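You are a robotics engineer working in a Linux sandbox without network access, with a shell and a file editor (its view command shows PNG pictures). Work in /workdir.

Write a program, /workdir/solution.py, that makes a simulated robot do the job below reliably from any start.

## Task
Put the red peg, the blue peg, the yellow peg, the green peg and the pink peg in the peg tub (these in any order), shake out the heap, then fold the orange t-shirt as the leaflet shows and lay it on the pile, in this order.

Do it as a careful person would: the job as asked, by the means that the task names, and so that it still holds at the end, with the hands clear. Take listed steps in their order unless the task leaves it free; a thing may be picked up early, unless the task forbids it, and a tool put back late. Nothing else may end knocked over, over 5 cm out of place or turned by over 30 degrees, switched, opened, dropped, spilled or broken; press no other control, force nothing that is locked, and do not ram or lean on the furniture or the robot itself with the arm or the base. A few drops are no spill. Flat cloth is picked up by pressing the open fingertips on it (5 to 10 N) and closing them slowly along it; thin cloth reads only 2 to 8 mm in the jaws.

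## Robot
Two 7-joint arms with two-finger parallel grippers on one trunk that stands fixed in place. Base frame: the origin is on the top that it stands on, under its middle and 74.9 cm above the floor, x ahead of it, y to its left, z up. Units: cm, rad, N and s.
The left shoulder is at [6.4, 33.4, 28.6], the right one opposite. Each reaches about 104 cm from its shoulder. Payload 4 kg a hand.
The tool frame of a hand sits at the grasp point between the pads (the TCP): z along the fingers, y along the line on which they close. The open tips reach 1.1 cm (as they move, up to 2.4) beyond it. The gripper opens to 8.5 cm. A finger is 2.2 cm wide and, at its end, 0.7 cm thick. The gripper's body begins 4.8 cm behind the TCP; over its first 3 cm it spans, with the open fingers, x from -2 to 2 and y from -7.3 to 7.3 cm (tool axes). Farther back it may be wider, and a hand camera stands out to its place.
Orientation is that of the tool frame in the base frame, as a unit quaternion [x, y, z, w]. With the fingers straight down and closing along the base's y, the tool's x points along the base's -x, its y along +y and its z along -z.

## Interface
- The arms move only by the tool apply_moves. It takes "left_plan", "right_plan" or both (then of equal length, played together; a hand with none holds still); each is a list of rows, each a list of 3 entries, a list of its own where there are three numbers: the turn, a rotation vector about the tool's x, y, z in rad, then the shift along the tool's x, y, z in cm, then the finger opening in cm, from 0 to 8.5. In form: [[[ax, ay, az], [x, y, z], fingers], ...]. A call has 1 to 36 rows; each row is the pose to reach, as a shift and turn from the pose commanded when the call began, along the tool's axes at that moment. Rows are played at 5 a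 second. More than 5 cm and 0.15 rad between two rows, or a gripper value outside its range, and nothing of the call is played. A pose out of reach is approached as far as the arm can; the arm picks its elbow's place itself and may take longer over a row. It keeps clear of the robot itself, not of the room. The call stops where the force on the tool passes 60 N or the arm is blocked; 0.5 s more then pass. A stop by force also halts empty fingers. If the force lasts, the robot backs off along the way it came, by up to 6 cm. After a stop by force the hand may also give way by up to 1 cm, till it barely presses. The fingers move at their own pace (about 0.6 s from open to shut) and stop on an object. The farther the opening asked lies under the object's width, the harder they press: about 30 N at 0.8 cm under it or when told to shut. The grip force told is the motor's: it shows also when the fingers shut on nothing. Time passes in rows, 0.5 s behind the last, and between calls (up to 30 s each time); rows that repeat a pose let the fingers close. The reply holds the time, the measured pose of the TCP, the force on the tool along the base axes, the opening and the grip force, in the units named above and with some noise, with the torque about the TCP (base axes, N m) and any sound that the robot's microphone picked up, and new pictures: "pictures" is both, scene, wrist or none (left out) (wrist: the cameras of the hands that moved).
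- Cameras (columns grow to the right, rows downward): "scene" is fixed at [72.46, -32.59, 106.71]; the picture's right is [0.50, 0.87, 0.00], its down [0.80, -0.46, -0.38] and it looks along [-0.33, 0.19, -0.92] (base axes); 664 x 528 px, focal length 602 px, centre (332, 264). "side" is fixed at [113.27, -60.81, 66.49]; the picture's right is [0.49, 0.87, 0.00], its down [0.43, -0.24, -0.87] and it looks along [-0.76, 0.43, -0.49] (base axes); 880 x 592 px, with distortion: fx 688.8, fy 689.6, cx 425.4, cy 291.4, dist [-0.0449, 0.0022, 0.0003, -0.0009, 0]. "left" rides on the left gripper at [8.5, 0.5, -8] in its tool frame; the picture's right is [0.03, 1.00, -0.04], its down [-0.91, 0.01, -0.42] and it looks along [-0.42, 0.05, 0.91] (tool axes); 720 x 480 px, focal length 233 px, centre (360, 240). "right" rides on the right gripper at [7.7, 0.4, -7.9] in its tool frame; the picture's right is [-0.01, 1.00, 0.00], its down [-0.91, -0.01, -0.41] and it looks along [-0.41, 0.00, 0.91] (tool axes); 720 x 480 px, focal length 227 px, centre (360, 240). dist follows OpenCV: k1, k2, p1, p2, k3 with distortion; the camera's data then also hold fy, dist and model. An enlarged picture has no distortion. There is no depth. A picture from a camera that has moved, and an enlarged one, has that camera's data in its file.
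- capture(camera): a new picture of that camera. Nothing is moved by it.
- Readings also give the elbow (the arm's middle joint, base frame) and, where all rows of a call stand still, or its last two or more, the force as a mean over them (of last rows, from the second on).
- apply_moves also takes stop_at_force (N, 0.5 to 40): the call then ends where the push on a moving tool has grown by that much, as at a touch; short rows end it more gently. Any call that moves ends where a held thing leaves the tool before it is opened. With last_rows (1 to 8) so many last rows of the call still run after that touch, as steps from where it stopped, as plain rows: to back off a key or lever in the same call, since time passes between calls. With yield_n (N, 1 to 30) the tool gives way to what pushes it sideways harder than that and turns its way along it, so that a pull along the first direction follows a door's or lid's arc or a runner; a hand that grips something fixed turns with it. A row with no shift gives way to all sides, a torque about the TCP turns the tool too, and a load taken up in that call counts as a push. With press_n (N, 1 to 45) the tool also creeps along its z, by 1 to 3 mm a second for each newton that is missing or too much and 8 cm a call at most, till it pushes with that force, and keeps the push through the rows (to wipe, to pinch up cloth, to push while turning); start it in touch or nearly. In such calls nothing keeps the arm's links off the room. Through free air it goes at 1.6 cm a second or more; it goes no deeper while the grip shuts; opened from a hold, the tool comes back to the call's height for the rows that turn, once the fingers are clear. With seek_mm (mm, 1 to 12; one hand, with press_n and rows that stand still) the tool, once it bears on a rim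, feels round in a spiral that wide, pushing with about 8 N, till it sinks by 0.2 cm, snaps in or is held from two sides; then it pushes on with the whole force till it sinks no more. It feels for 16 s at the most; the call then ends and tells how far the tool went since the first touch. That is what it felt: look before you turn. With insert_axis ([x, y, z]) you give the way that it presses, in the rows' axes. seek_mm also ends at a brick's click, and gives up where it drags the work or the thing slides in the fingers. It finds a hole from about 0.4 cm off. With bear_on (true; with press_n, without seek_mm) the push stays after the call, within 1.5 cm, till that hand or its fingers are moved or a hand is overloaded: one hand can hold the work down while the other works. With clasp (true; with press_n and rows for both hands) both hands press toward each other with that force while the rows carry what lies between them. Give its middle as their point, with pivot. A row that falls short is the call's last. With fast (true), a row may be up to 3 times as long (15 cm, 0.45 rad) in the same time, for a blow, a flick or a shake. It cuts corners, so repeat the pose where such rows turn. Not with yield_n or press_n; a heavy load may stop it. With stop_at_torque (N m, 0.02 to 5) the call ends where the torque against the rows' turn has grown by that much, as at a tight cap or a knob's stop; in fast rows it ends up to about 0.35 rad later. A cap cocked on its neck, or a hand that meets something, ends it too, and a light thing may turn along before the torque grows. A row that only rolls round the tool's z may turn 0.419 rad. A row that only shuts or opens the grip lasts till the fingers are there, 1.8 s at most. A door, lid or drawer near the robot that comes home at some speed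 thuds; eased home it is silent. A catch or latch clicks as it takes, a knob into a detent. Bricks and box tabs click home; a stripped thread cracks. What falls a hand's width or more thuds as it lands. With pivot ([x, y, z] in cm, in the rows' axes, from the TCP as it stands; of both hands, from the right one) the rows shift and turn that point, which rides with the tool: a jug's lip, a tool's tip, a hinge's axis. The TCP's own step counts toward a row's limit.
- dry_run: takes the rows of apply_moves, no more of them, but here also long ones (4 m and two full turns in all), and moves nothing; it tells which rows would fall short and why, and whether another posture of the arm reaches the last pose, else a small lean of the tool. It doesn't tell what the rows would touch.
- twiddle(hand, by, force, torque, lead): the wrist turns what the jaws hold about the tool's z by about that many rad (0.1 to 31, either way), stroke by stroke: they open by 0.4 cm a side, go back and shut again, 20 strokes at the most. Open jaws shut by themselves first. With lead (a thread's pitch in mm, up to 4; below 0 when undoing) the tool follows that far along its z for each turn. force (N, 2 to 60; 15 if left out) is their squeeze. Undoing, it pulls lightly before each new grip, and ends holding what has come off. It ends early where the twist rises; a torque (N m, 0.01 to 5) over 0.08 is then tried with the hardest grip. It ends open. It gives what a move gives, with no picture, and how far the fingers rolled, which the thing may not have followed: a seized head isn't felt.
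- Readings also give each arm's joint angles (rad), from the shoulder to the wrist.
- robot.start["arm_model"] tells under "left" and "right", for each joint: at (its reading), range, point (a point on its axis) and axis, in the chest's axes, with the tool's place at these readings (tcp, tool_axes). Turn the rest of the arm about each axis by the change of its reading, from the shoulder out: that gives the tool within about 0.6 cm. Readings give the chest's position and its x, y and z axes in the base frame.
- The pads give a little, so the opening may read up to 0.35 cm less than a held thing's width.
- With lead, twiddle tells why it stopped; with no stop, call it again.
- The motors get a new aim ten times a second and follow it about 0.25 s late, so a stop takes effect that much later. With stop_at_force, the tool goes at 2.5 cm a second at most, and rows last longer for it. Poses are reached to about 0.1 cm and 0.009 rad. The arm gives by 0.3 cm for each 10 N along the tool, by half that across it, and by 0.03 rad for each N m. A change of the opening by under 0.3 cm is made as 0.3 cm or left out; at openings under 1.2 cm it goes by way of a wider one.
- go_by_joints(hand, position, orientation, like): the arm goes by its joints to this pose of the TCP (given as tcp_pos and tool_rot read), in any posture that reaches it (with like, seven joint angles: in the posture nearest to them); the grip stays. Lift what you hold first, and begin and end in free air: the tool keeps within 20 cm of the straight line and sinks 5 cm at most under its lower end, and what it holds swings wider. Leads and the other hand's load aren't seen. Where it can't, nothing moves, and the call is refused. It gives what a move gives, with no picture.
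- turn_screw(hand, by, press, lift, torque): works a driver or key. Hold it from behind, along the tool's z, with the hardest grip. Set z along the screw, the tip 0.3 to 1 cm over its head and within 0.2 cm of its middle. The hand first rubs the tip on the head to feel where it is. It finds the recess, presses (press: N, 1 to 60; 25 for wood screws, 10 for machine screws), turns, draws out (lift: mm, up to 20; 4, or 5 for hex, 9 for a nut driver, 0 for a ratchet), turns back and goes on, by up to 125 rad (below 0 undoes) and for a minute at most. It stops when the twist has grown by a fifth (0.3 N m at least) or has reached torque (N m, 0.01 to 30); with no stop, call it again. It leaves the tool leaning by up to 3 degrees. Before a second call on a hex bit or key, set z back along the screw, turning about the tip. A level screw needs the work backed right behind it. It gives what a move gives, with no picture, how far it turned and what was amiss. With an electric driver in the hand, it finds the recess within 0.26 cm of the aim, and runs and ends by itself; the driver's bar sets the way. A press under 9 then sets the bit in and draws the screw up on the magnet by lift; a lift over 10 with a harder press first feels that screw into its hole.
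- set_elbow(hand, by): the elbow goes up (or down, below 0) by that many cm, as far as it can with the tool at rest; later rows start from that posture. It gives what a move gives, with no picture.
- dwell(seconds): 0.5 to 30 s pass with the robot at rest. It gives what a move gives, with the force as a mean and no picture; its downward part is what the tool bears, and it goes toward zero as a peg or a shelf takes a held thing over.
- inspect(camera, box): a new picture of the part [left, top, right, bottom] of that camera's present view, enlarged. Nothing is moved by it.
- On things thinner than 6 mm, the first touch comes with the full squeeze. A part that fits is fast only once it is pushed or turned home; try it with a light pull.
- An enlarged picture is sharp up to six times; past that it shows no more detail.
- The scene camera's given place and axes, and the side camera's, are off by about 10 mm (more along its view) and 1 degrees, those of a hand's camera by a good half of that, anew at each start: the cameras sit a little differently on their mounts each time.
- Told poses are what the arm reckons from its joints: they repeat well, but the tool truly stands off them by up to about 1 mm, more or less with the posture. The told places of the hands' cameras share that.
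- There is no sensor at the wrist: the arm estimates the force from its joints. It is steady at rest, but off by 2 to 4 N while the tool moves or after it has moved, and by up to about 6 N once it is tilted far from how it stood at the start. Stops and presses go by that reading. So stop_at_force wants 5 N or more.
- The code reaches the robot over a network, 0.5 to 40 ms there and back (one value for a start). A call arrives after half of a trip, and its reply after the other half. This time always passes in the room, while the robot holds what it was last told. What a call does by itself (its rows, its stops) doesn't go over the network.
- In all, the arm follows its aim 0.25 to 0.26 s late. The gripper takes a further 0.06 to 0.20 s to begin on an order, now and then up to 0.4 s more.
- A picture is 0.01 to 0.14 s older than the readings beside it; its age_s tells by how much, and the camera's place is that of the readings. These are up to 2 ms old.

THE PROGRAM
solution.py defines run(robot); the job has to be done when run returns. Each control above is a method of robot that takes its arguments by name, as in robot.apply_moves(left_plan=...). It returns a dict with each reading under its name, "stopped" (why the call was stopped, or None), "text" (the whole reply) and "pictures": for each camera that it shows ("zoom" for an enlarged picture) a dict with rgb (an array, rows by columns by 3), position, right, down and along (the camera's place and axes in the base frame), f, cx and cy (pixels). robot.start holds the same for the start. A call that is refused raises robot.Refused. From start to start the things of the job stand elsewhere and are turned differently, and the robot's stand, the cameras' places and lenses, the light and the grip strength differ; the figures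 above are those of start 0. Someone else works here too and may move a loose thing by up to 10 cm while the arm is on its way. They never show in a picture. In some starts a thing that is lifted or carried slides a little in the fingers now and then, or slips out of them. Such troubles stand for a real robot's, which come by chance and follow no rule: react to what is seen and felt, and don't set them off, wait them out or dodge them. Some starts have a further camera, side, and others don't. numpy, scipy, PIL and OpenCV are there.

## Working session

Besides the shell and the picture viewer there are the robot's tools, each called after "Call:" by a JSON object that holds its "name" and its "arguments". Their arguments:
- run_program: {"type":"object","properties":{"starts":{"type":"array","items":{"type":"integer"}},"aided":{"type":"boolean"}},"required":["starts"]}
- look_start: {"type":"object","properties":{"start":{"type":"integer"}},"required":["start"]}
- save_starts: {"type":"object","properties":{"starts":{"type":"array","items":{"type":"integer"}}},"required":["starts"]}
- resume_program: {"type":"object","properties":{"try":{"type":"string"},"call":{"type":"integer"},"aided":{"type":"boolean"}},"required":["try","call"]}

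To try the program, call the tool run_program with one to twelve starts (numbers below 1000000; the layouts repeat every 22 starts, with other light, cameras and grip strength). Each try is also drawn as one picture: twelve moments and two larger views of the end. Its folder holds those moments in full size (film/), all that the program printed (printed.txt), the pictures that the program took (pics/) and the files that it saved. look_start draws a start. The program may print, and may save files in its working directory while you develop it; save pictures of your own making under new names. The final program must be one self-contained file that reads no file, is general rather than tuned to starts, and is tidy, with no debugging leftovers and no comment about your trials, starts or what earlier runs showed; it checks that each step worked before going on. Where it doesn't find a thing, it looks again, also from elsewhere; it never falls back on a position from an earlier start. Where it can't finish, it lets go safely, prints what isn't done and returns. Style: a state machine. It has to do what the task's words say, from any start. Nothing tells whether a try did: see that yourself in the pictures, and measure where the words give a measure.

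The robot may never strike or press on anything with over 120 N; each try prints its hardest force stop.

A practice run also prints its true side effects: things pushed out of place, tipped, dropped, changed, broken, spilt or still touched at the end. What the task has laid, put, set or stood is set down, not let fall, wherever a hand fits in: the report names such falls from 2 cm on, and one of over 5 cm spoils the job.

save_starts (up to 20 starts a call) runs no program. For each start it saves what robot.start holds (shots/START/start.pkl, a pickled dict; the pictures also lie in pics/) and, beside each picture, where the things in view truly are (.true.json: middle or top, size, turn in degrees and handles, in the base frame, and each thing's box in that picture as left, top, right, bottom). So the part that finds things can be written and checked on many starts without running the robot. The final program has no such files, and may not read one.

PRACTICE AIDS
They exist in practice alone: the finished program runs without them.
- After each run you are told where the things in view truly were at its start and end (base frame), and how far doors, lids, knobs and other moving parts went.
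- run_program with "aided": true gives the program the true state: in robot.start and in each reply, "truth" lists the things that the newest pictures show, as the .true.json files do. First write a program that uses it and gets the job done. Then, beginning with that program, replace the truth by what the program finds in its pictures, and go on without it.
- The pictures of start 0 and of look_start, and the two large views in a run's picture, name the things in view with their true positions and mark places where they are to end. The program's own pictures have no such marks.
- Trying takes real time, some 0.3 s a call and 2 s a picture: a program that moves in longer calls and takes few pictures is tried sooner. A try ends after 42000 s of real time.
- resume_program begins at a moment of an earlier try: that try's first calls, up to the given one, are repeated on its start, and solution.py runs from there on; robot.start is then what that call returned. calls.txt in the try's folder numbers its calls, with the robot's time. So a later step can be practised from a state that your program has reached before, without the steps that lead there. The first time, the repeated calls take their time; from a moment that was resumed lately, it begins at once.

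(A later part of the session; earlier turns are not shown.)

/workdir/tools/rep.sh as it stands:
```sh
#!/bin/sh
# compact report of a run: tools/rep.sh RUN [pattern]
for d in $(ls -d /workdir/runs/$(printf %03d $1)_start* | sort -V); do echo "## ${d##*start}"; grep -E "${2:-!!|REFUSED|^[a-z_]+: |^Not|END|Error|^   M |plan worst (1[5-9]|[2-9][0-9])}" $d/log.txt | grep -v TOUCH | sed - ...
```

Call:
{"name": "run_program", "arguments": {"starts": [23,36,39,41,42,34,35,37,40,28,29,24], "aided": true}}

```text
start 23: the program ran to its end; ended at 682 s after 352 calls; force stops 0; side effects: wa tee is still touched; picture: runs/032_start23/film.png
truly, at the start (base frame, cm): red peg middle [28.8, -25.5, 0.5], turned -38.0 degrees; peg tub inside top [17.0, -11.9, 1.2], turned 92.0 degrees; blue peg middle [28.2, -11.6, 1.4], turned 180.0 degrees; yellow peg middle [28.6, -6.1, 1.4], turned -177.0 degrees; green peg middle [41.6, -24.9, 0.5], turned -125.0 degrees; pink peg middle [41.7, -8.0, 1.4], turned -109.0 degrees; orange t-shirt middle [5.4, 15.9, 3.1], its own corners (two of the hem, then the upper outer ends) [[13.3, 16.8, 0.0], [6.1, 15.6, 0.0], [0.0, 25.5, 0.0], [11.3, 8.5, 0.0]], the middle of its top edge [-3.0, 17.7, 0.4], 20% lying open; peg board middle [27.0, -11.6, 0.4], turned 92.0 degrees
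truly, at the end (base frame, cm): red peg middle [18.0, -12.3, 1.8], turned 1.0 degrees; peg tub inside top [17.9, -12.3, 1.2], turned 92.0 degrees; blue peg middle [18.0, -15.9, 1.8], turned -177.0 degrees; yellow peg middle [17.6, -7.8, 1.8], turned 171.0 degrees; green peg middle [17.7, -10.6, 1.8], turned -178.0 degrees; pink peg middle [17.8, -14.0, 1.8], turned 179.0 degrees; orange t-shirt middle [26.2, 4.7, 2.8], its own corners (two of the hem, then the upper outer ends) [[23.8, -0.6, 0.1], [23.2, 7.0, 0.3], [24.7, 8.4, 1.4], [24.0, -0.3, 1.8]], the middle of its top edge [20.5, 4.3, 0.1], 19% lying open; peg board middle [27.9, -12.0, 0.4], turned 92.0 degrees; peg tub middle [17.9, -12.3, 2.6], turned 92.0 degrees

start 36: the program ran to its end; ended at 567 s after 289 calls; force stops 0; side effects: none; picture: runs/032_start36/film.png
truly, at the start (base frame, cm): red peg middle [28.3, -26.8, 1.0], turned -177.0 degrees; peg tub inside top [16.9, -21.2, 0.8], turned 89.0 degrees; blue peg middle [28.1, -21.4, 1.0], turned 177.0 degrees; yellow peg middle [28.7, -16.0, 1.0], turned -180.0 degrees; green peg middle [40.9, -32.4, 0.6], turned -117.0 degrees; pink peg middle [24.2, -35.0, 0.1], turned -87.0 degrees; orange t-shirt middle [10.0, 15.5, 2.7], its own corners (two of the hem, then the upper outer ends) [[17.8, 16.6, -0.4], [10.7, 15.2, -0.4], [4.3, 25.0, -0.4], [16.1, 8.3, -0.4]], the middle of its top edge [1.5, 17.1, 0.0], 21% lying open; peg board middle [26.9, -21.3, 0.0], turned 89.0 degrees
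truly, at the end (base frame, cm): red peg middle [16.8, -22.7, 1.4], turned -175.0 degrees; peg tub inside top [16.8, -21.2, 0.8], turned 97.0 degrees; blue peg middle [16.3, -18.6, 1.6], turned -178.0 degrees; yellow peg middle [17.3, -24.4, 1.4], turned -172.0 degrees; green peg middle [16.8, -21.0, 1.4], turned 177.0 degrees; pink peg middle [16.2, -16.9, 1.4], turned -176.0 degrees; orange t-shirt middle [23.0, -6.0, 2.7], its own corners (two of the hem, then the upper outer ends) [[21.8, -5.7, 1.7], [17.1, -4.8, -0.4], [24.7, 0.9, 2.0], [17.5, -9.0, 3.5]], the middle of its top edge [22.3, -3.9, 1.7], 17% lying open; folded cream t-shirt middle [30.6, 40.6, 3.5], turned 122.0 degrees; folded blue t-shirt middle [30.4, 41.7, 1.4], turned 119.0 degrees; pile board middle [30.5, 41.1, 0.0], turned 121.0 degrees

start 39: the program ran to its end; ended at 486 s after 251 calls; force stops 0; side effects: none; picture: runs/032_start39/film.png
truly, at the start (base frame, cm): red peg middle [17.6, -30.3, 0.5], turned 8.0 degrees; peg tub inside top [19.4, -16.7, 1.2], turned 86.0 degrees; blue peg middle [30.5, -17.4, 1.4], turned 174.0 degrees; yellow peg middle [31.5, -12.1, 1.4], turned 177.0 degrees; green peg middle [46.7, -25.5, 0.7], turned -118.0 degrees; pink peg middle [43.1, -14.0, 1.4], turned -83.0 degrees; orange t-shirt middle [14.9, 16.5, 3.1], its own corners (two of the hem, then the upper outer ends) [[22.7, 18.0, 0.1], [15.6, 16.2, 0.1], [8.7, 25.6, 0.0], [21.4, 9.6, 0.0]], the middle of its top edge [6.3, 17.6, 0.4], 21% lying open; peg board middle [29.3, -17.4, 0.4], turned 86.0 degrees
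truly, at the end (base frame, cm): red peg middle [20.3, -17.6, 1.8], turned -4.0 degrees; peg tub inside top [19.7, -17.6, 1.2], turned 87.0 degrees; blue peg middle [20.1, -14.0, 1.8], turned 176.0 degrees; yellow peg middle [19.7, -21.2, 1.8], turned 176.0 degrees; green peg middle [19.8, -19.5, 2.0], turned -2.0 degrees; pink peg middle [20.3, -15.7, 1.8], turned 0.0 degrees; orange t-shirt middle [29.6, 6.9, 3.2], its own corners (two of the hem, then the upper outer ends) [[28.5, 12.1, 0.1], [25.8, 7.7, 2.6], [28.3, 13.0, 6.2], [30.7, -0.4, 0.0]], the middle of its top edge [24.5, 5.6, 1.5], 17% lying open; folded cream t-shirt middle [37.5, 45.5, 3.9], turned 101.0 degrees; folded blue t-shirt middle [37.3, 45.7, 1.8], turned 99.0 degrees; pile board middle [37.5, 46.0, 0.4], turned 100.0 degrees

start 41: the program ran to its end; ended at 681 s after 347 calls; force stops 0; side effects: wa peg board was pushed out of place; picture: runs/032_start41/film.png
truly, at the start (base frame, cm): red peg middle [27.7, -31.4, -0.1], turned 29.0 degrees; peg tub inside top [19.2, -18.0, 0.6], turned 89.0 degrees; blue peg middle [30.4, -18.3, 0.8], turned 177.0 degrees; yellow peg middle [31.1, -12.9, 0.8], turned 180.0 degrees; green peg middle [43.2, -26.7, 0.8], turned -85.0 degrees; pink peg middle [40.3, -15.1, 0.8], turned -174.0 degrees; orange t-shirt middle [13.1, 16.2, 2.5], its own corners (two of the hem, then the upper outer ends) [[20.7, 18.4, -0.5], [13.9, 16.0, -0.5], [6.1, 24.7, -0.6], [20.2, 9.9, -0.6]], the middle of its top edge [4.5, 16.5, -0.2], 20% lying open; peg board middle [29.2, -18.2, -0.2], turned 89.0 degrees; peg tub middle [19.2, -18.0, 2.0], turned 89.0 degrees
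truly, at the end (base frame, cm): red peg middle [25.5, -37.7, 1.2], turned 16.0 degrees; peg tub inside top [25.1, -38.2, 0.6], turned 102.0 degrees; blue peg middle [26.1, -41.6, 1.2], turned -166.0 degrees; yellow peg middle [24.2, -34.4, 1.2], turned -170.0 degrees; green peg middle [24.7, -35.8, 1.4], turned 15.0 degrees; pink peg middle [25.5, -40.0, 1.2], turned -171.0 degrees; orange t-shirt middle [30.1, 8.1, 2.2], its own corners (two of the hem, then the upper outer ends) [[33.2, 2.2, -0.2], [29.7, 15.1, 0.5], [28.3, 13.1, 0.2], [32.4, -1.5, -0.6]], the middle of its top edge [28.2, 9.0, 0.0], 20% lying open; peg board middle [34.9, -36.0, -0.2], turned 102.0 degrees; peg tub middle [25.1, -38.2, 2.0], turned 102.0 degrees; folded cream t-shirt middle [30.3, 46.8, 3.3], turned 103.0 degrees; folded blue t-shirt middle [30.1, 47.0, 1.2], turned 101.0 degrees; pile board middle [30.3, 47.3, -0.2], turned 102.0 degrees

start 42: the program ran to its end; ended at 682 s after 356 calls; force stops 1, the hardest at 87 N; side effects: wa tub tipped; wa peg board was pushed out of place; wa tee is still touched; picture: runs/032_start42/film.png
truly, at the start (base frame, cm): red peg middle [23.6, -16.3, 0.7], turned 177.0 degrees; peg tub inside top [12.8, -9.6, 0.5], turned 83.0 degrees; blue peg middle [24.0, -10.9, 0.7], turned 171.0 degrees; yellow peg middle [25.2, -5.6, 0.7], turned 174.0 degrees; green peg middle [35.2, -25.9, -0.2], turned -60.0 degrees; pink peg middle [36.7, -9.6, 0.7], turned 91.0 degrees; orange t-shirt middle [30.9, 19.6, 2.1], its own corners (two of the hem, then the upper outer ends) [[38.4, 20.2, 0.0], [34.6, 20.8, -0.6], [28.4, 30.7, -0.7], [37.5, 17.4, -0.7]], the middle of its top edge [24.6, 22.5, -0.7], 19% lying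 open; peg board middle [22.8, -10.7, -0.3], turned 83.0 degrees
truly, at the end (base frame, cm): red peg middle [30.4, -24.2, 1.2], turned 105.0 degrees; peg tub inside top [29.8, -24.8, 7.1], turned 12.0 degrees; blue peg middle [34.9, -14.2, 0.0], turned 130.0 degrees; yellow peg middle [42.4, -12.1, 0.0], turned 158.0 degrees; green peg middle [32.5, -23.7, 1.0], turned 109.0 degrees; pink peg middle [33.4, -15.7, 0.0], turned 116.0 degrees; orange t-shirt middle [21.1, 24.9, 0.7], its own corners (two of the hem, then the upper outer ends) [[41.9, 29.0, -0.6], [38.3, 24.0, -0.6], [14.2, 14.3, -0.3], [23.0, 33.0, 0.8]], the middle of its top edge [2.7, 19.6, 1.4], 47% lying open; folded cream t-shirt middle [27.9, 53.5, 3.2], turned 96.0 degrees; folded blue t-shirt middle [27.7, 53.8, 1.1], turned 93.0 degrees; pile board middle [28.0, 54.0, -0.3], turned 95.0 degrees; folding leaflet middle [-15.9, 34.4, 12.5], turned 79.0 degrees; towel tray middle [10.4, 20.9, -33.9], turned 83.0 degrees

start 34: the program ran to its end; ended at 547 s after 274 calls; force stops 0; side effects: none; picture: runs/032_start34/film.png
truly, at the start (base frame, cm): red peg middle [22.8, -24.0, 1.3], turned 99.0 degrees; peg tub inside top [27.3, -12.1, 1.1], turned 5.0 degrees; blue peg middle [14.2, -20.4, 0.4], turned -74.0 degrees; yellow peg middle [33.6, -23.4, 1.3], turned 96.0 degrees; green peg middle [16.3, -33.8, 0.4], turned -85.0 degrees; pink peg middle [33.8, -37.1, 1.3], turned 52.0 degrees; orange t-shirt middle [58.2, -2.5, 2.9], its own corners (two of the hem, then the upper outer ends) [[56.5, -10.3, -0.1], [57.7, -3.1, -0.1], [69.1, -0.5, -0.1], [49.3, -5.7, -0.1]], the middle of its top edge [62.7, 4.9, 0.3], 20% lying open; folding leaflet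 middle [56.2, 25.0, 13.0], turned 1.0 degrees; peg board middle [28.1, -22.1, 0.2], turned 5.0 degrees; peg tub middle [27.3, -12.1, 2.5], turned 5.0 degrees
truly, at the end (base frame, cm): red peg middle [32.0, -13.0, 1.7], turned 92.0 degrees; peg tub inside top [28.4, -12.7, 1.1], turned -1.0 degrees; blue peg middle [28.5, -13.0, 1.7], turned -90.0 degrees; yellow peg middle [24.7, -12.9, 1.7], turned 90.0 degrees; green peg middle [30.3, -13.4, 1.7], turned -86.0 degrees; pink peg middle [26.9, -13.1, 1.7], turned 89.0 degrees; orange t-shirt middle [42.7, -11.5, 2.7], its own corners (two of the hem, then the upper outer ends) [[41.8, -15.3, 0.1], [43.5, -17.1, -0.1], [47.1, -10.3, 1.0], [38.5, -7.0, -0.2]], the middle of its top edge [43.1, -8.5, 4.1], 17% lying open; folding leaflet middle [56.2, 25.0, 13.0], turned 1.0 degrees

start 35: the program ran to its end; ended at 580 s after 302 calls; force stops 0; side effects: none; picture: runs/032_start35/film.png
truly, at the start (base frame, cm): red peg middle [19.2, -19.5, 1.4], turned 93.0 degrees; peg tub inside top [24.8, -8.1, 1.2], turned -1.0 degrees; blue peg middle [24.6, -19.3, 1.4], turned 87.0 degrees; yellow peg middle [30.0, -20.0, 1.4], turned 90.0 degrees; green peg middle [10.7, -22.5, 0.5], turned -122.0 degrees; pink peg middle [26.4, -32.7, 1.4], turned 157.0 degrees; orange t-shirt middle [53.9, -0.2, 3.1], its own corners (two of the hem, then the upper outer ends) [[55.0, -8.0, 0.0], [53.6, -0.9, 0.0], [63.3, 5.6, 0.0], [46.6, -6.2, 0.0]], the middle of its top edge [55.4, 8.4, 0.4], 21% lying open; folding leaflet middle [51.3, 25.2, 13.2], turned 2.0 degrees; peg tub middle [24.8, -8.1, 2.6], turned -1.0 degrees; peg board middle [24.6, -18.1, 0.4], turned -1.0 degrees
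truly, at the end (base frame, cm): red peg middle [20.8, -7.9, 1.8], turned 88.0 degrees; peg tub inside top [24.7, -8.1, 1.2], turned -1.0 degrees; blue peg middle [28.0, -8.3, 1.8], turned 86.0 degrees; yellow peg middle [24.4, -8.0, 1.8], turned 87.0 degrees; green peg middle [25.9, -8.3, 2.0], turned -94.0 degrees; pink peg middle [22.3, -8.4, 2.0], turned -94.0 degrees; orange t-shirt middle [53.0, -22.0, 2.7], its own corners (two of the hem, then the upper outer ends) [[45.0, -17.8, 0.4], [38.6, -23.0, 0.9], [56.9, -27.9, 1.3], [50.6, -14.4, 0.8]], the middle of its top edge [64.7, -20.8, 2.0], 24% lying open; folding leaflet middle [51.3, 25.2, 13.2], turned 2.0 degrees

start 37: the program ran to its end; ended at 569 s after 291 calls; force stops 0; side effects: none; picture: runs/032_start37/film.png
truly, at the start (base frame, cm): red peg middle [19.2, -37.5, 0.1], turned -40.0 degrees; peg tub inside top [28.3, -10.6, 0.8], turned 5.0 degrees; blue peg middle [29.3, -21.8, 1.0], turned 93.0 degrees; yellow peg middle [34.7, -21.9, 1.0], turned 96.0 degrees; green peg middle [17.1, -28.4, 0.1], turned 114.0 degrees; pink peg middle [33.6, -36.8, 0.8], turned -141.0 degrees; orange t-shirt middle [65.0, 1.7, 2.6], its own corners (two of the hem, then the upper outer ends) [[65.5, -6.2, -0.4], [64.7, 1.0, -0.4], [74.8, 6.7, -0.4], [57.4, -3.9, -0.4]], the middle of its top edge [67.2, 10.1, 0.0], 20% lying open; folding leaflet middle [52.4, 27.0, 12.7], turned 11.0 degrees; peg tub middle [28.3, -10.6, 2.2], turned 5.0 degrees; peg board middle [29.2, -20.6, -0.1], turned 5.0 degrees
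truly, at the end (base frame, cm): red peg middle [30.1, -10.7, 1.4], turned -79.0 degrees; peg tub inside top [28.5, -10.7, 0.8], turned 5.0 degrees; blue peg middle [26.2, -11.0, 1.6], turned 99.0 degrees; yellow peg middle [32.0, -10.6, 1.4], turned 98.0 degrees; green peg middle [24.9, -11.3, 1.4], turned 102.0 degrees; pink peg middle [28.3, -10.8, 1.4], turned -82.0 degrees; orange t-shirt middle [59.3, -18.6, 2.3], its own corners (two of the hem, then the upper outer ends) [[50.3, -26.6, -0.3], [59.6, -28.0, -0.2], [67.7, -14.0, 0.2], [50.5, -17.5, 0.8]], the middle of its top edge [60.0, -8.4, 3.3], 23% lying open; folding leaflet middle [52.4, 27.0, 12.7], turned 11.0 degrees

start 40: the program ran to its end; ended at 682 s after 367 calls; force stops 0; side effects: none; picture: runs/032_start40/film.png
truly, at the start (base frame, cm): red peg middle [15.6, -35.0, -0.1], turned -84.0 degrees; peg tub inside top [24.6, -10.0, 0.6], turned 5.0 degrees; blue peg middle [25.7, -21.1, 0.8], turned 93.0 degrees; yellow peg middle [31.1, -21.2, 0.8], turned 96.0 degrees; green peg middle [12.2, -11.9, -0.1], turned -64.0 degrees; pink peg middle [29.8, -33.6, 0.8], turned -19.0 degrees; orange t-shirt middle [57.8, 0.1, 2.5], its own corners (two of the hem, then the upper outer ends) [[61.3, -7.1, -0.5], [57.8, -0.7, -0.5], [65.1, 8.4, -0.6], [52.8, -7.9, -0.6]], the middle of its top edge [56.7, 8.7, -0.2], 21% lying open; folding leaflet middle [49.3, 25.9, 12.6], turned 0.0 degrees; peg tub middle [24.6, -10.0, 2.0], turned 5.0 degrees; peg board middle [25.5, -20.0, -0.2], turned 5.0 degrees
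truly, at the end (base frame, cm): red peg middle [23.3, -10.3, 1.4], turned -84.0 degrees; peg tub inside top [24.5, -10.0, 0.6], turned 6.0 degrees; blue peg middle [28.5, -9.7, 1.2], turned 95.0 degrees; yellow peg middle [24.9, -10.0, 1.2], turned 97.0 degrees; green peg middle [21.1, -10.5, 1.2], turned -84.0 degrees; pink peg middle [27.1, -9.8, 1.4], turned -82.0 degrees; orange t-shirt middle [49.5, -20.5, 2.5], its own corners (two of the hem, then the upper outer ends) [[47.1, -25.6, -0.5], [54.1, -25.3, -0.6], [53.7, -19.4, 1.5], [44.7, -21.7, -0.6]], the middle of its top edge [50.3, -15.3, 2.7], 18% lying open; folding leaflet middle [49.3, 25.9, 12.6], turned 0.0 degrees

start 28: the program ran to its end; ended at 564 s after 282 calls; force stops 0; side effects: wa peg board was pushed out of place; picture: runs/032_start28/film.png
truly, at the start (base frame, cm): red peg middle [18.6, -22.6, 1.5], turned 96.0 degrees; peg tub inside top [23.5, -10.9, 1.3], turned 2.0 degrees; blue peg middle [29.8, -37.3, 1.4], turned 75.0 degrees; yellow peg middle [29.4, -22.5, 1.5], turned 93.0 degrees; green peg middle [14.8, -38.2, 1.2], turned -119.0 degrees; pink peg middle [11.4, -14.6, 0.6], turned 75.0 degrees; orange t-shirt middle [59.3, -3.8, 3.1], its own corners (two of the hem, then the upper outer ends) [[63.1, -10.8, 0.1], [59.3, -4.5, 0.1], [66.2, 4.9, 0.1], [54.7, -12.0, 0.1]], the middle of its top edge [57.9, 4.8, 0.5], 21% lying open; folding leaflet middle [65.6, 23.1, 13.2], turned 6.0 degrees; peg tub middle [23.5, -10.9, 2.7], turned 2.0 degrees
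truly, at the end (base frame, cm): red peg middle [17.0, -4.8, 1.9], turned 29.0 degrees; peg tub inside top [18.9, -8.1, 1.3], turned -64.0 degrees; blue peg middle [19.8, -9.6, 1.9], turned 29.0 degrees; yellow peg middle [18.7, -8.2, 1.9], turned 32.0 degrees; green peg middle [17.4, -6.5, 1.9], turned -152.0 degrees; pink peg middle [20.6, -11.3, 1.9], turned 22.0 degrees; orange t-shirt middle [41.3, -25.4, 3.1], its own corners (two of the hem, then the upper outer ends) [[33.9, -25.4, 0.1], [43.9, -21.3, 0.1], [45.4, -20.5, 1.7], [39.1, -24.1, 3.7]], the middle of its top edge [39.2, -17.5, 0.1], 20% lying open; folding leaflet middle [65.6, 23.1, 13.2], turned 6.0 degrees

start 29: the program ran to its end; ended at 580 s after 293 calls; force stops 0; side effects: none; picture: runs/032_start29/film.png
truly, at the start (base frame, cm): red peg middle [26.6, -38.3, 1.4], turned -149.0 degrees; peg tub inside top [26.9, -13.6, 1.2], turned 0.0 degrees; blue peg middle [26.9, -24.8, 1.4], turned 88.0 degrees; yellow peg middle [33.2, -39.1, 1.4], turned -34.0 degrees; green peg middle [16.3, -39.7, 0.7], turned -42.0 degrees; pink peg middle [13.8, -21.7, 0.5], turned 66.0 degrees; orange t-shirt middle [59.7, -5.2, 3.1], its own corners (two of the hem, then the upper outer ends) [[61.4, -12.9, 0.0], [59.4, -5.9, 0.0], [68.6, 1.3, 0.0], [53.0, -11.9, 0.0]], the middle of its top edge [60.5, 3.5, 0.4], 20% lying open; peg tub middle [26.9, -13.6, 2.6], turned 0.0 degrees; peg board middle [26.9, -23.6, 0.3], turned 0.0 degrees; folding leaflet middle [62.5, 20.6, 13.2], turned 3.0 degrees
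truly, at the end (base frame, cm): red peg middle [26.0, -13.8, 1.8], turned -85.0 degrees; peg tub inside top [29.5, -13.4, 1.2], turned 6.0 degrees; blue peg middle [27.6, -13.4, 1.8], turned 96.0 degrees; yellow peg middle [29.2, -13.8, 1.8], turned -82.0 degrees; green peg middle [30.8, -13.4, 2.0], turned -80.0 degrees; pink peg middle [32.6, -12.8, 1.8], turned 98.0 degrees; orange t-shirt middle [43.2, -30.2, 3.4], its own corners (two of the hem, then the upper outer ends) [[43.1, -32.1, 0.1], [48.0, -27.7, 0.1], [48.3, -31.0, 1.6], [40.7, -28.3, 2.3]], the middle of its top edge [44.8, -27.0, 2.1], 16% lying open; folding leaflet middle [62.6, 20.6, 13.2], turned 3.0 degrees

start 24: the program ran to its end; ended at 513 s after 264 calls; force stops 0; side effects: none; picture: runs/032_start24/film.png
truly, at the start (base frame, cm): red peg middle [21.2, -16.1, 1.2], turned 96.0 degrees; peg tub inside top [26.3, -4.5, 1.0], turned 2.0 degrees; blue peg middle [26.6, -15.7, 1.2], turned 90.0 degrees; yellow peg middle [12.3, -22.4, 0.3], turned -63.0 degrees; green peg middle [23.3, -25.8, 1.2], turned 86.0 degrees; pink peg middle [29.2, -30.4, 1.2], turned -139.0 degrees; orange t-shirt middle [53.8, 4.0, 2.9], its own corners (two of the hem, then the upper outer ends) [[56.1, -3.6, -0.2], [53.6, 3.3, -0.2], [62.3, 11.1, -0.2], [47.6, -3.1, -0.2]], the middle of its top edge [54.1, 12.7, 0.2], 21% lying open; peg tub middle [26.3, -4.5, 2.4], turned 2.0 degrees; folding leaflet middle [42.3, 27.5, 13.0], turned 6.0 degrees; peg board middle [26.5, -14.5, 0.2], turned 2.0 degrees
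truly, at the end (base frame, cm): red peg middle [21.9, -3.6, 1.6], turned 88.0 degrees; peg tub inside top [25.6, -3.8, 1.0], turned -5.0 degrees; blue peg middle [29.0, -4.0, 1.6], turned 86.0 degrees; yellow peg middle [27.1, -4.2, 1.6], turned -95.0 degrees; green peg middle [25.5, -3.9, 1.6], turned 85.0 degrees; pink peg middle [23.4, -3.5, 1.8], turned -96.0 degrees; orange t-shirt middle [41.4, -19.4, 3.1], its own corners (two of the hem, then the upper outer ends) [[36.1, -18.9, -0.2], [46.2, -15.1, -0.2], [45.8, -18.3, 2.4], [38.1, -16.6, 1.7]], the middle of its top edge [43.6, -15.0, 1.2], 18% lying open; folding leaflet middle [42.3, 27.5, 13.0], turned 6.0 degrees
```

```bash
cd /workdir; W=190 tools/rep.sh 32 '!!|REFUSED|^[a-z_]+: |^Not|END|Error|^   M c[0-9]+ (fold|check)|plan worst (1[5-9]|[2-9][0-9])' | grep -v TOUCH
```

```text
## 23
make_room: the hands did not hold the board
plan worst 21.5 0.29s {'left': [[42.0, 44.0, 36.0], [41.0, 26.0, 28.0], [33.0, 12.0, 21.0], [20.0, 3.0, 13.0], [4.0, 1.0, 12.0], [4.0, 1.0, 5.0], [4.0, 1.0, 5.0], [4.0, 1.0, 5.0], [4.0, 1.0,
c204 apply_m22 L[4,1.6,8] h0 l[-35,-9] o3.6 F[-0,-2,1] sw2 R[19.3,-19.9,7.7] h105 l[-6,-14] o3.63 F[1,1,-1] sw7 !! left hand out of reach: row 19 (row 19: the arm would meet the robot's body
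lay_by_hem: a move fell short
plan worst 30.9 0.28s {'left': [[42.0, 44.0, 36.0], [41.0, 27.0, 28.0], [33.0, 12.0, 21.0], [20.0, 4.0, 13.0], [6.0, 2.0, 12.0], [6.0, 2.0, 5.0], [6.0, 2.0, 5.0], [6.0, 2.0, 5.0], [6.0, 2.0,
plan worst 30.9 0.29s {'left': [[42.0, 44.0, 36.0], [41.0, 27.0, 28.0], [33.0, 12.0, 21.0], [20.0, 4.0, 13.0], [13.0, 3.0, 12.0], [6.0, 2.0, 12.0], [6.0, 2.0, 5.0], [6.0, 2.0, 5.0], [6.0, 2.
plan worst 30.9 0.31s {'left': [[42.0, 44.0, 36.0], [41.0, 27.0, 28.0], [33.0, 12.0, 21.0], [20.0, 4.0, 13.0], [13.0, 3.0, 12.0], [9.0, 2.0, 12.0], [6.0, 2.0, 12.0], [6.0, 2.0, 5.0], [6.0, 2
c213 apply_m4 L[5.7,1.6,4.4] h2 l[-44,-2] o3.6 F[1,-0,3] sw0 R[18.7,-20.9,3.3] h107 l[8,-23] o3.63 F[-0,0,-1] sw0 !! left hand out of reach: row 1 (row 1: the arm would meet the robot's body
lay_by_hem: a move fell short
M c286 fold_hem length=43.3 width=17.1 out=0.483 off=-0.339 w3=15.5 w20=17.6 w35=16.5 at [20.0, 22.0] 285 open 0.46
M c297 check_packet length=21.8 width=17.2 out=0.436 fill=0.941 at [27.0, -8.0] 284 open 0.24
plan worst 28.2 0.32s {'right': [[42.0, -44.0, 36.0], [43.0, -30.0, 28.0], [38.0, -17.0, 21.0], [30.0, -7.0, 15.0], [18.0, -0.0, 15.0], [18.0, -0.0, 5.0], [18.0, -0.0, 5.0], [18.0, -0.0, 5.0
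plan worst 28.2 0.36s {'right': [[42.0, -44.0, 36.0], [43.0, -30.0, 28.0], [38.0, -17.0, 21.0], [30.0, -7.0, 15.0], [18.0, -0.0, 15.0], [18.0, -0.0, 10.0], [18.0, -0.0, 5.0], [18.0, -0.0, 5.
plan worst 28.2 0.39s {'right': [[42.0, -44.0, 36.0], [43.0, -30.0, 28.0], [38.0, -17.0, 21.0], [30.0, -7.0, 15.0], [24.0, -4.0, 15.0], [18.0, -0.0, 15.0], [18.0, -0.0, 10.0], [18.0, -0.0, 5
M c323 check_pile length=22 width=17 dv=0.149 du=-0.451 turn=0.0952 edges=1.42 out=1.28 fill=0.929 at [27.0, -8.0] 284 open 0.26
M c332 check_packet length=18.3 width=17.2 out=1.83 fill=0.922 at [30.0, -10.0] 289 open 0.19
if _S["t"] > 680: raise RuntimeError("CAP")
RuntimeError: CAP
END t=682.1 real=3958 cpu=58
## 24
make_room: the hands did not hold the board
M c191 fold_hem length=43.6 width=17 out=0.829 off=-0.143 w3=16.1 w20=17.3 w35=16.5 at [53.0, 11.0] 251 open 0.49
M c201 check_packet length=22.9 width=16.9 out=0.559 fill=0.938 at [44.0, -18.0] 253 open 0.25
M c225 check_pile length=23.8 width=17.8 dv=0.119 du=0.555 turn=0.681 edges=1.23 out=0.793 fill=0.927 at [43.0, -18.0] 252 open 0.28
M c234 check_packet length=17.1 width=16.7 out=0.742 fill=0.923 at [41.0, -20.0] 232 open 0.18
END t=512.5 real=2983 cpu=38
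## 28
M c205 fold_hem length=43.6 width=17.2 out=0.625 off=-0.116 w3=15.7 w20=17.9 w35=16.5 at [27.0, 4.0] 298 open 0.48
plan worst 19.9 0.29s {'right': [[42.0, -44.0, 36.0], [44.0, -31.0, 28.0], [40.0, -18.0, 21.0], [33.0, -6.0, 13.0], [22.0, 1.0, 12.0], [22.0, 1.0, 5.0], [22.0, 1.0, 5.0], [22.0, 1.0, 5.0], [
plan worst 22.6 0.31s {'right': [[42.0, -44.0, 36.0], [44.0, -31.0, 28.0], [40.0, -18.0, 21.0], [33.0, -6.0, 13.0], [27.0, -3.0, 12.0], [22.0, 1.0, 12.0], [22.0, 1.0, 5.0], [22.0, 1.0, 5.0],
plan worst 22.6 0.33s {'right': [[42.0, -44.0, 36.0], [44.0, -31.0, 28.0], [40.0, -18.0, 21.0], [33.0, -6.0, 13.0], [30.0, -5.0, 13.0], [27.0, -3.0, 12.0], [25.0, -1.0, 12.0], [22.0, 1.0, 12
M c215 check_packet length=23.3 width=17.4 out=1.14 fill=0.936 at [41.0, -23.0] 299 open 0.26
M c240 check_pile length=24.6 width=17.2 dv=-0.273 du=-1.05 turn=-4.82 edges=2.97 out=0.868 fill=0.926 at [41.0, -23.0] 299 open 0.28
M c249 check_packet length=19.5 width=16 out=3.44 fill=0.96 at [41.0, -25.0] 265 open 0.2
return_board: the hands did not hold the board
Not done: fold the t-shirt; lay it neatly on the pile
END t=564.0 real=3161 cpu=43
## 29
c29 apply_m4 L[29.8,-14.9,11.8] h-90 l[-0,-0] o0.52 F[-2,0,0] sw5 !! stopped in row 3 (left hand): the held thing left the tool
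stow_peg: what was held left the fingers
make_room: the hands did not hold the board
M c213 fold_hem length=44.2 width=16 out=0.336 off=-0.0591 w3=14.8 w20=16.3 w35=16.2 at [67.0, -11.0] 204 open 0.46
M c223 check_packet length=21.9 width=16.3 out=0.281 fill=0.956 at [38.0, -24.0] 205 open 0.24
M c247 check_pile length=23.9 width=17 dv=0.833 du=0.107 turn=2.62 edges=1.73 out=0.331 fill=0.937 at [38.0, -24.0] 205 open 0.27
M c256 check_packet length=16.6 width=17.1 out=1.91 fill=0.919 at [36.0, -25.0] 231 open 0.17
END t=580.5 real=2764 cpu=43
## 34
M c192 fold_hem length=43.6 width=16.3 out=0.861 off=-0.136 w3=15.3 w20=16.6 w35=16.3 at [72.0, -9.0] 182 open 0.46
M c202 check_packet length=22.9 width=17.9 out=0.42 fill=0.937 at [41.0, -10.0] 179 open 0.26
M c227 check_pile length=23.9 width=17.5 dv=-0.458 du=-0.434 turn=1.32 edges=1.42 out=0.953 fill=0.956 at [41.0, -10.0] 178 open 0.29
M c236 check_packet length=17.5 width=15.8 out=0.854 fill=0.915 at [39.0, -11.0] 153 open 0.17
return_board: the hands did not hold the board
END t=546.9 real=3019 cpu=43
## 35
M c170 fold_hem length=43.3 width=16.7 out=1.52 off=-0.155 w3=13.4 w20=17 w35=17.9 at [76.0, -3.0] 215 open 0.48
M c180 check_packet length=21.1 width=18.1 out=0.722 fill=0.948 at [51.0, -21.0] 218 open 0.25
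fetch_pile: the hands did not hold the board
M c194 check_packet length=21.2 width=18.1 out=0.75 fill=0.946 at [51.0, -21.0] 218 open 0.25
fetch_pile: the hands did not hold the board
M c210 check_packet length=21.3 width=18.1 out=0.75 fill=0.944 at [51.0, -21.0] 218 open 0.25
M c237 check_pile length=21.8 width=18.7 dv=-0.704 du=0.701 turn=2.93 edges=1.72 out=0.978 fill=0.929 at [51.0, -21.0] 218 open 0.27
M c246 check_packet length=26.1 width=14.4 out=2.01 fill=0.929 at [51.0, -23.0] 192 open 0.24
return_pile: the hands did not hold the board
return_pile: the hands did not hold the board
return_pile: the hands did not hold the board
return_pile: a move fell short
END t=580.4 real=2567 cpu=49
## 36
plan worst 30.7 0.02s {'right': [[28.0, -27.0, 10.0], [22.0, -21.0, 12.0], [17.0, -24.0, 12.0], [17.0, -24.0, 2.0]]}
stow_peg: the arms can't get there
plan worst 20.7 0.03s {'right': [[41.0, -33.0, 9.0], [31.0, -22.0, 10.0], [20.0, -18.0, 12.0], [17.0, -21.0, 12.0], [17.0, -21.0, 2.0]]}
plan worst 26.4 0.00s {'right': [[16.0, -21.0, 6.0], [16.0, -21.0, 1.0]]}
plan worst 26.4 0.00s {'right': [[16.0, -21.0, 1.0]]}
M c204 fold_hem length=42.5 width=17.5 out=0.595 off=0.227 w3=14.6 w20=17.9 w35=17.8 at [29.0, 16.0] 262 open 0.48
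M c215 check_packet length=21.4 width=18 out=0.667 fill=0.943 at [24.0, -15.0] 260 open 0.26
M c241 check_pile length=23.1 width=17.6 dv=-0.743 du=-0.685 turn=-1.64 edges=1.66 out=0.301 fill=0.928 at [24.0, -15.0] 260 open 0.27
M c252 check_packet length=20.3 width=13 out=1.77 fill=0.942 at [24.0, -16.0] 271 open 0.17
return_board: the hands did not hold the board
END t=567.3 real=2910 cpu=46
## 37
M c205 fold_hem length=43.4 width=17.5 out=0.664 off=-0.265 w3=16.4 w20=17.7 w35=16.9 at [48.0, 10.0] 291 open 0.5
M c216 check_packet length=21.9 width=17.4 out=0.703 fill=0.941 at [59.0, -20.0] 289 open 0.25
fetch_pile: the hands did not hold the board
M c228 check_packet length=21.7 width=17.4 out=0.73 fill=0.945 at [59.0, -20.0] 289 open 0.25
fetch_pile: the hands did not hold the board
M c241 check_packet length=21.7 width=17.4 out=0.751 fill=0.946 at [59.0, -20.0] 289 open 0.25
M c265 check_pile length=22 width=18.2 dv=-0.267 du=0.668 turn=2.94 edges=1.58 out=0.321 fill=0.939 at [59.0, -20.0] 289 open 0.26
M c274 check_packet length=19.1 width=17.5 out=2.3 fill=0.968 at [59.0, -19.0] 255 open 0.23
END t=569.4 real=3073 cpu=49
## 39
plan worst 19.9 0.32s {'right': [[42.0, -44.0, 36.0], [36.0, -23.0, 26.0], [22.0, -12.0, 15.0], [7.0, -13.0, 12.0], [6.0, -17.0, 5.0], [6.0, -17.0, 5.0], [6.0, -17.0, 5.0], [6.0, -17.0, 5.0]
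M c194 fold_hem length=43.3 width=16.6 out=0.659 off=-0.2 w3=15.3 w20=17.1 w35=15.8 at [19.0, -23.0] 72 open 0.47
M c206 check_packet length=22.2 width=16.6 out=0.702 fill=0.939 at [29.0, 6.0] 71 open 0.24
plan worst 21.3 0.32s {'left': [[42.0, 44.0, 36.0], [43.0, 30.0, 28.0], [39.0, 17.0, 21.0], [31.0, 7.0, 15.0], [20.0, -0.0, 15.0], [20.0, -0.0, 5.0], [20.0, -0.0, 5.0], [20.0, -0.0, 5.0], [2
plan worst 21.3 0.33s {'left': [[42.0, 44.0, 36.0], [43.0, 30.0, 28.0], [39.0, 17.0, 21.0], [31.0, 7.0, 15.0], [25.0, 3.0, 15.0], [20.0, -0.0, 15.0], [20.0, -0.0, 10.0], [20.0, -0.0, 5.0], [
plan worst 21.3 0.35s {'left': [[42.0, 44.0, 36.0], [43.0, 30.0, 28.0], [39.0, 17.0, 21.0], [31.0, 7.0, 15.0], [28.0, 5.0, 15.0], [25.0, 3.0, 15.0], [20.0, -0.0, 15.0], [20.0, -0.0, 10.0], [
M c225 check_pile length=22.6 width=16.9 dv=-0.986 du=0.329 turn=-0.036 edges=1.32 out=0.404 fill=0.926 at [29.0, 6.0] 71 open 0.25
M c235 check_packet length=17.5 width=13.8 out=3.73 fill=1.02 at [30.0, 7.0] 89 open 0.17
END t=485.9 real=2683 cpu=42
## 40
M c188 fold_hem length=43.7 width=15.8 out=0.798 off=-0.0993 w3=14.8 w20=15.9 w35=15.8 at [46.0, 8.0] 281 open 0.45
plan worst 19.9 0.16s {'right': [[42.0, -44.0, 36.0], [45.0, -39.0, 36.0], [47.0, -34.0, 35.0], [49.0, -28.0, 35.0], [49.0, -22.0, 34.0], [49.0, -15.0, 45.0], [49.0, -15.0, 45.0], [49.0, -15
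M c284 fold_hem length=43.4 width=18.7 out=2.51 off=-0.275 w3=16 w20=18.5 w35=21.3 at [46.0, 11.0] 279 open 0.51
M c296 fold_hem length=43.5 width=17.5 out=0.65 off=0.362 w3=16 w20=18 w35=17.3 at [46.0, 11.0] 279 open 0.49
c297 apply_m17 L[39.7,10.4,14.7] h-160 l[23,1] o3.85 F[-0,0,-1] sw5 R[52.1,12.1,7.2] h12 l[-0,0] o3.96 F[-1,0,-0] sw5 !! left hand out of reach: row 15 (row 15: the arm would meet the other 
fold_hem: a move fell short
M c304 fold_hem length=43.5 width=17.5 out=0.653 off=0.337 w3=16 w20=18.1 w35=17.5 at [46.0, 11.0] 279 open 0.49
M c315 check_packet length=21.9 width=18.7 out=0.163 fill=0.94 at [51.0, -20.0] 279 open 0.27
M c339 check_pile length=23.1 width=19.4 dv=-0.125 du=0.527 turn=0.659 edges=0.909 out=0.73 fill=0.936 at [51.0, -20.0] 279 open 0.3
M c349 check_packet length=16.4 width=15.6 out=3.2 fill=0.996 at [50.0, -21.0] 294 open 0.18
END t=682.5 real=3808 cpu=48
## 41
M c200 fold_hem length=42.4 width=14.6 out=1.51 off=-1.36 w3=15.1 w20=14.6 w35=14.2 at [19.0, -23.0] 73 open 0.41
M c282 fold_hem length=43.2 width=17.8 out=0.839 off=0.0497 w3=16.2 w20=18.5 w35=17.2 at [21.0, -21.0] 74 open 0.49
M c294 check_packet length=22.1 width=18 out=0.676 fill=0.934 at [30.0, 9.0] 70 open 0.26
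M c321 check_pile length=23.2 width=17.7 dv=-0.895 du=-0.0811 turn=-0.814 edges=1.18 out=0.321 fill=0.942 at [30.0, 9.0] 70 open 0.27
M c331 check_packet length=19.7 width=15.8 out=2.45 fill=0.929 at [30.0, 9.0] 105 open 0.2
if _S["t"] > 680: raise RuntimeError("CAP")
RuntimeError: CAP
END t=681.1 real=3781 cpu=53
## 42
M c188 fold_hem length=43.1 width=16.1 out=1.14 off=-0.431 w3=15.3 w20=16.2 w35=15.7 at [31.0, -11.0] 98 open 0.45
c191 apply_m4 L[35.8,-10.9,3.1] h5 l[-19,-1] o3.85 F[-0,1,1] sw6 R[24,-11.9,9.8] h184 l[2,-2] o4.0 F[1,-0,0] sw8 !! stopped in row 3 (right hand): the force on the tool passed its limit at 8
fold_hem: a move was stopped: stopped in row 3 (right hand): the force on the tool passed its limit at 87 N (the readings are from after the stop); the commanded pose is now the measured one
M c197 fold_hem length=43 width=16.1 out=1.19 off=-0.465 w3=15.4 w20=16.3 w35=15.7 at [31.0, -11.0] 98 open 0.45
fold_hem: the fingers closed on nothing
M c212 fold_hem length=42.8 width=16.2 out=1.15 off=-0.578 w3=15.9 w20=16.3 w35=15.8 at [31.0, -11.0] 98 open 0.45
fold_hem: the fingers closed on nothing
M c226 fold_hem length=42.7 width=16.2 out=1.14 off=-0.641 w3=16 w20=16.4 w35=15.7 at [31.0, -11.0] 98 open 0.45
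fold_hem: the fingers closed on nothing
M c240 fold_hem length=43 width=16.2 out=1.13 off=-0.702 w3=16.1 w20=16.4 w35=15.7 at [31.0, -11.0] 98 open 0.46
fold_hem: the fingers closed on nothing
M c254 fold_hem length=43 width=16.3 out=1.13 off=-0.778 w3=16.2 w20=16.4 w35=15.7 at [31.0, -11.0] 98 open 0.46
fold_hem: the fingers closed on nothing
M c268 fold_hem length=42.8 width=16.3 out=1.1 off=-0.978 w3=16.1 w20=16.5 w35=15.6 at [31.0, -11.0] 98 open 0.45
fold_hem: the fingers closed on nothing
M c282 fold_hem length=42.8 width=16.3 out=1.12 off=-1.05 w3=16.1 w20=16.5 w35=15.7 at [31.0, -11.0] 98 open 0.45
if _S["t"] > 680: raise RuntimeError("CAP")
RuntimeError: CAP
END t=681.9 real=3750 cpu=41
```

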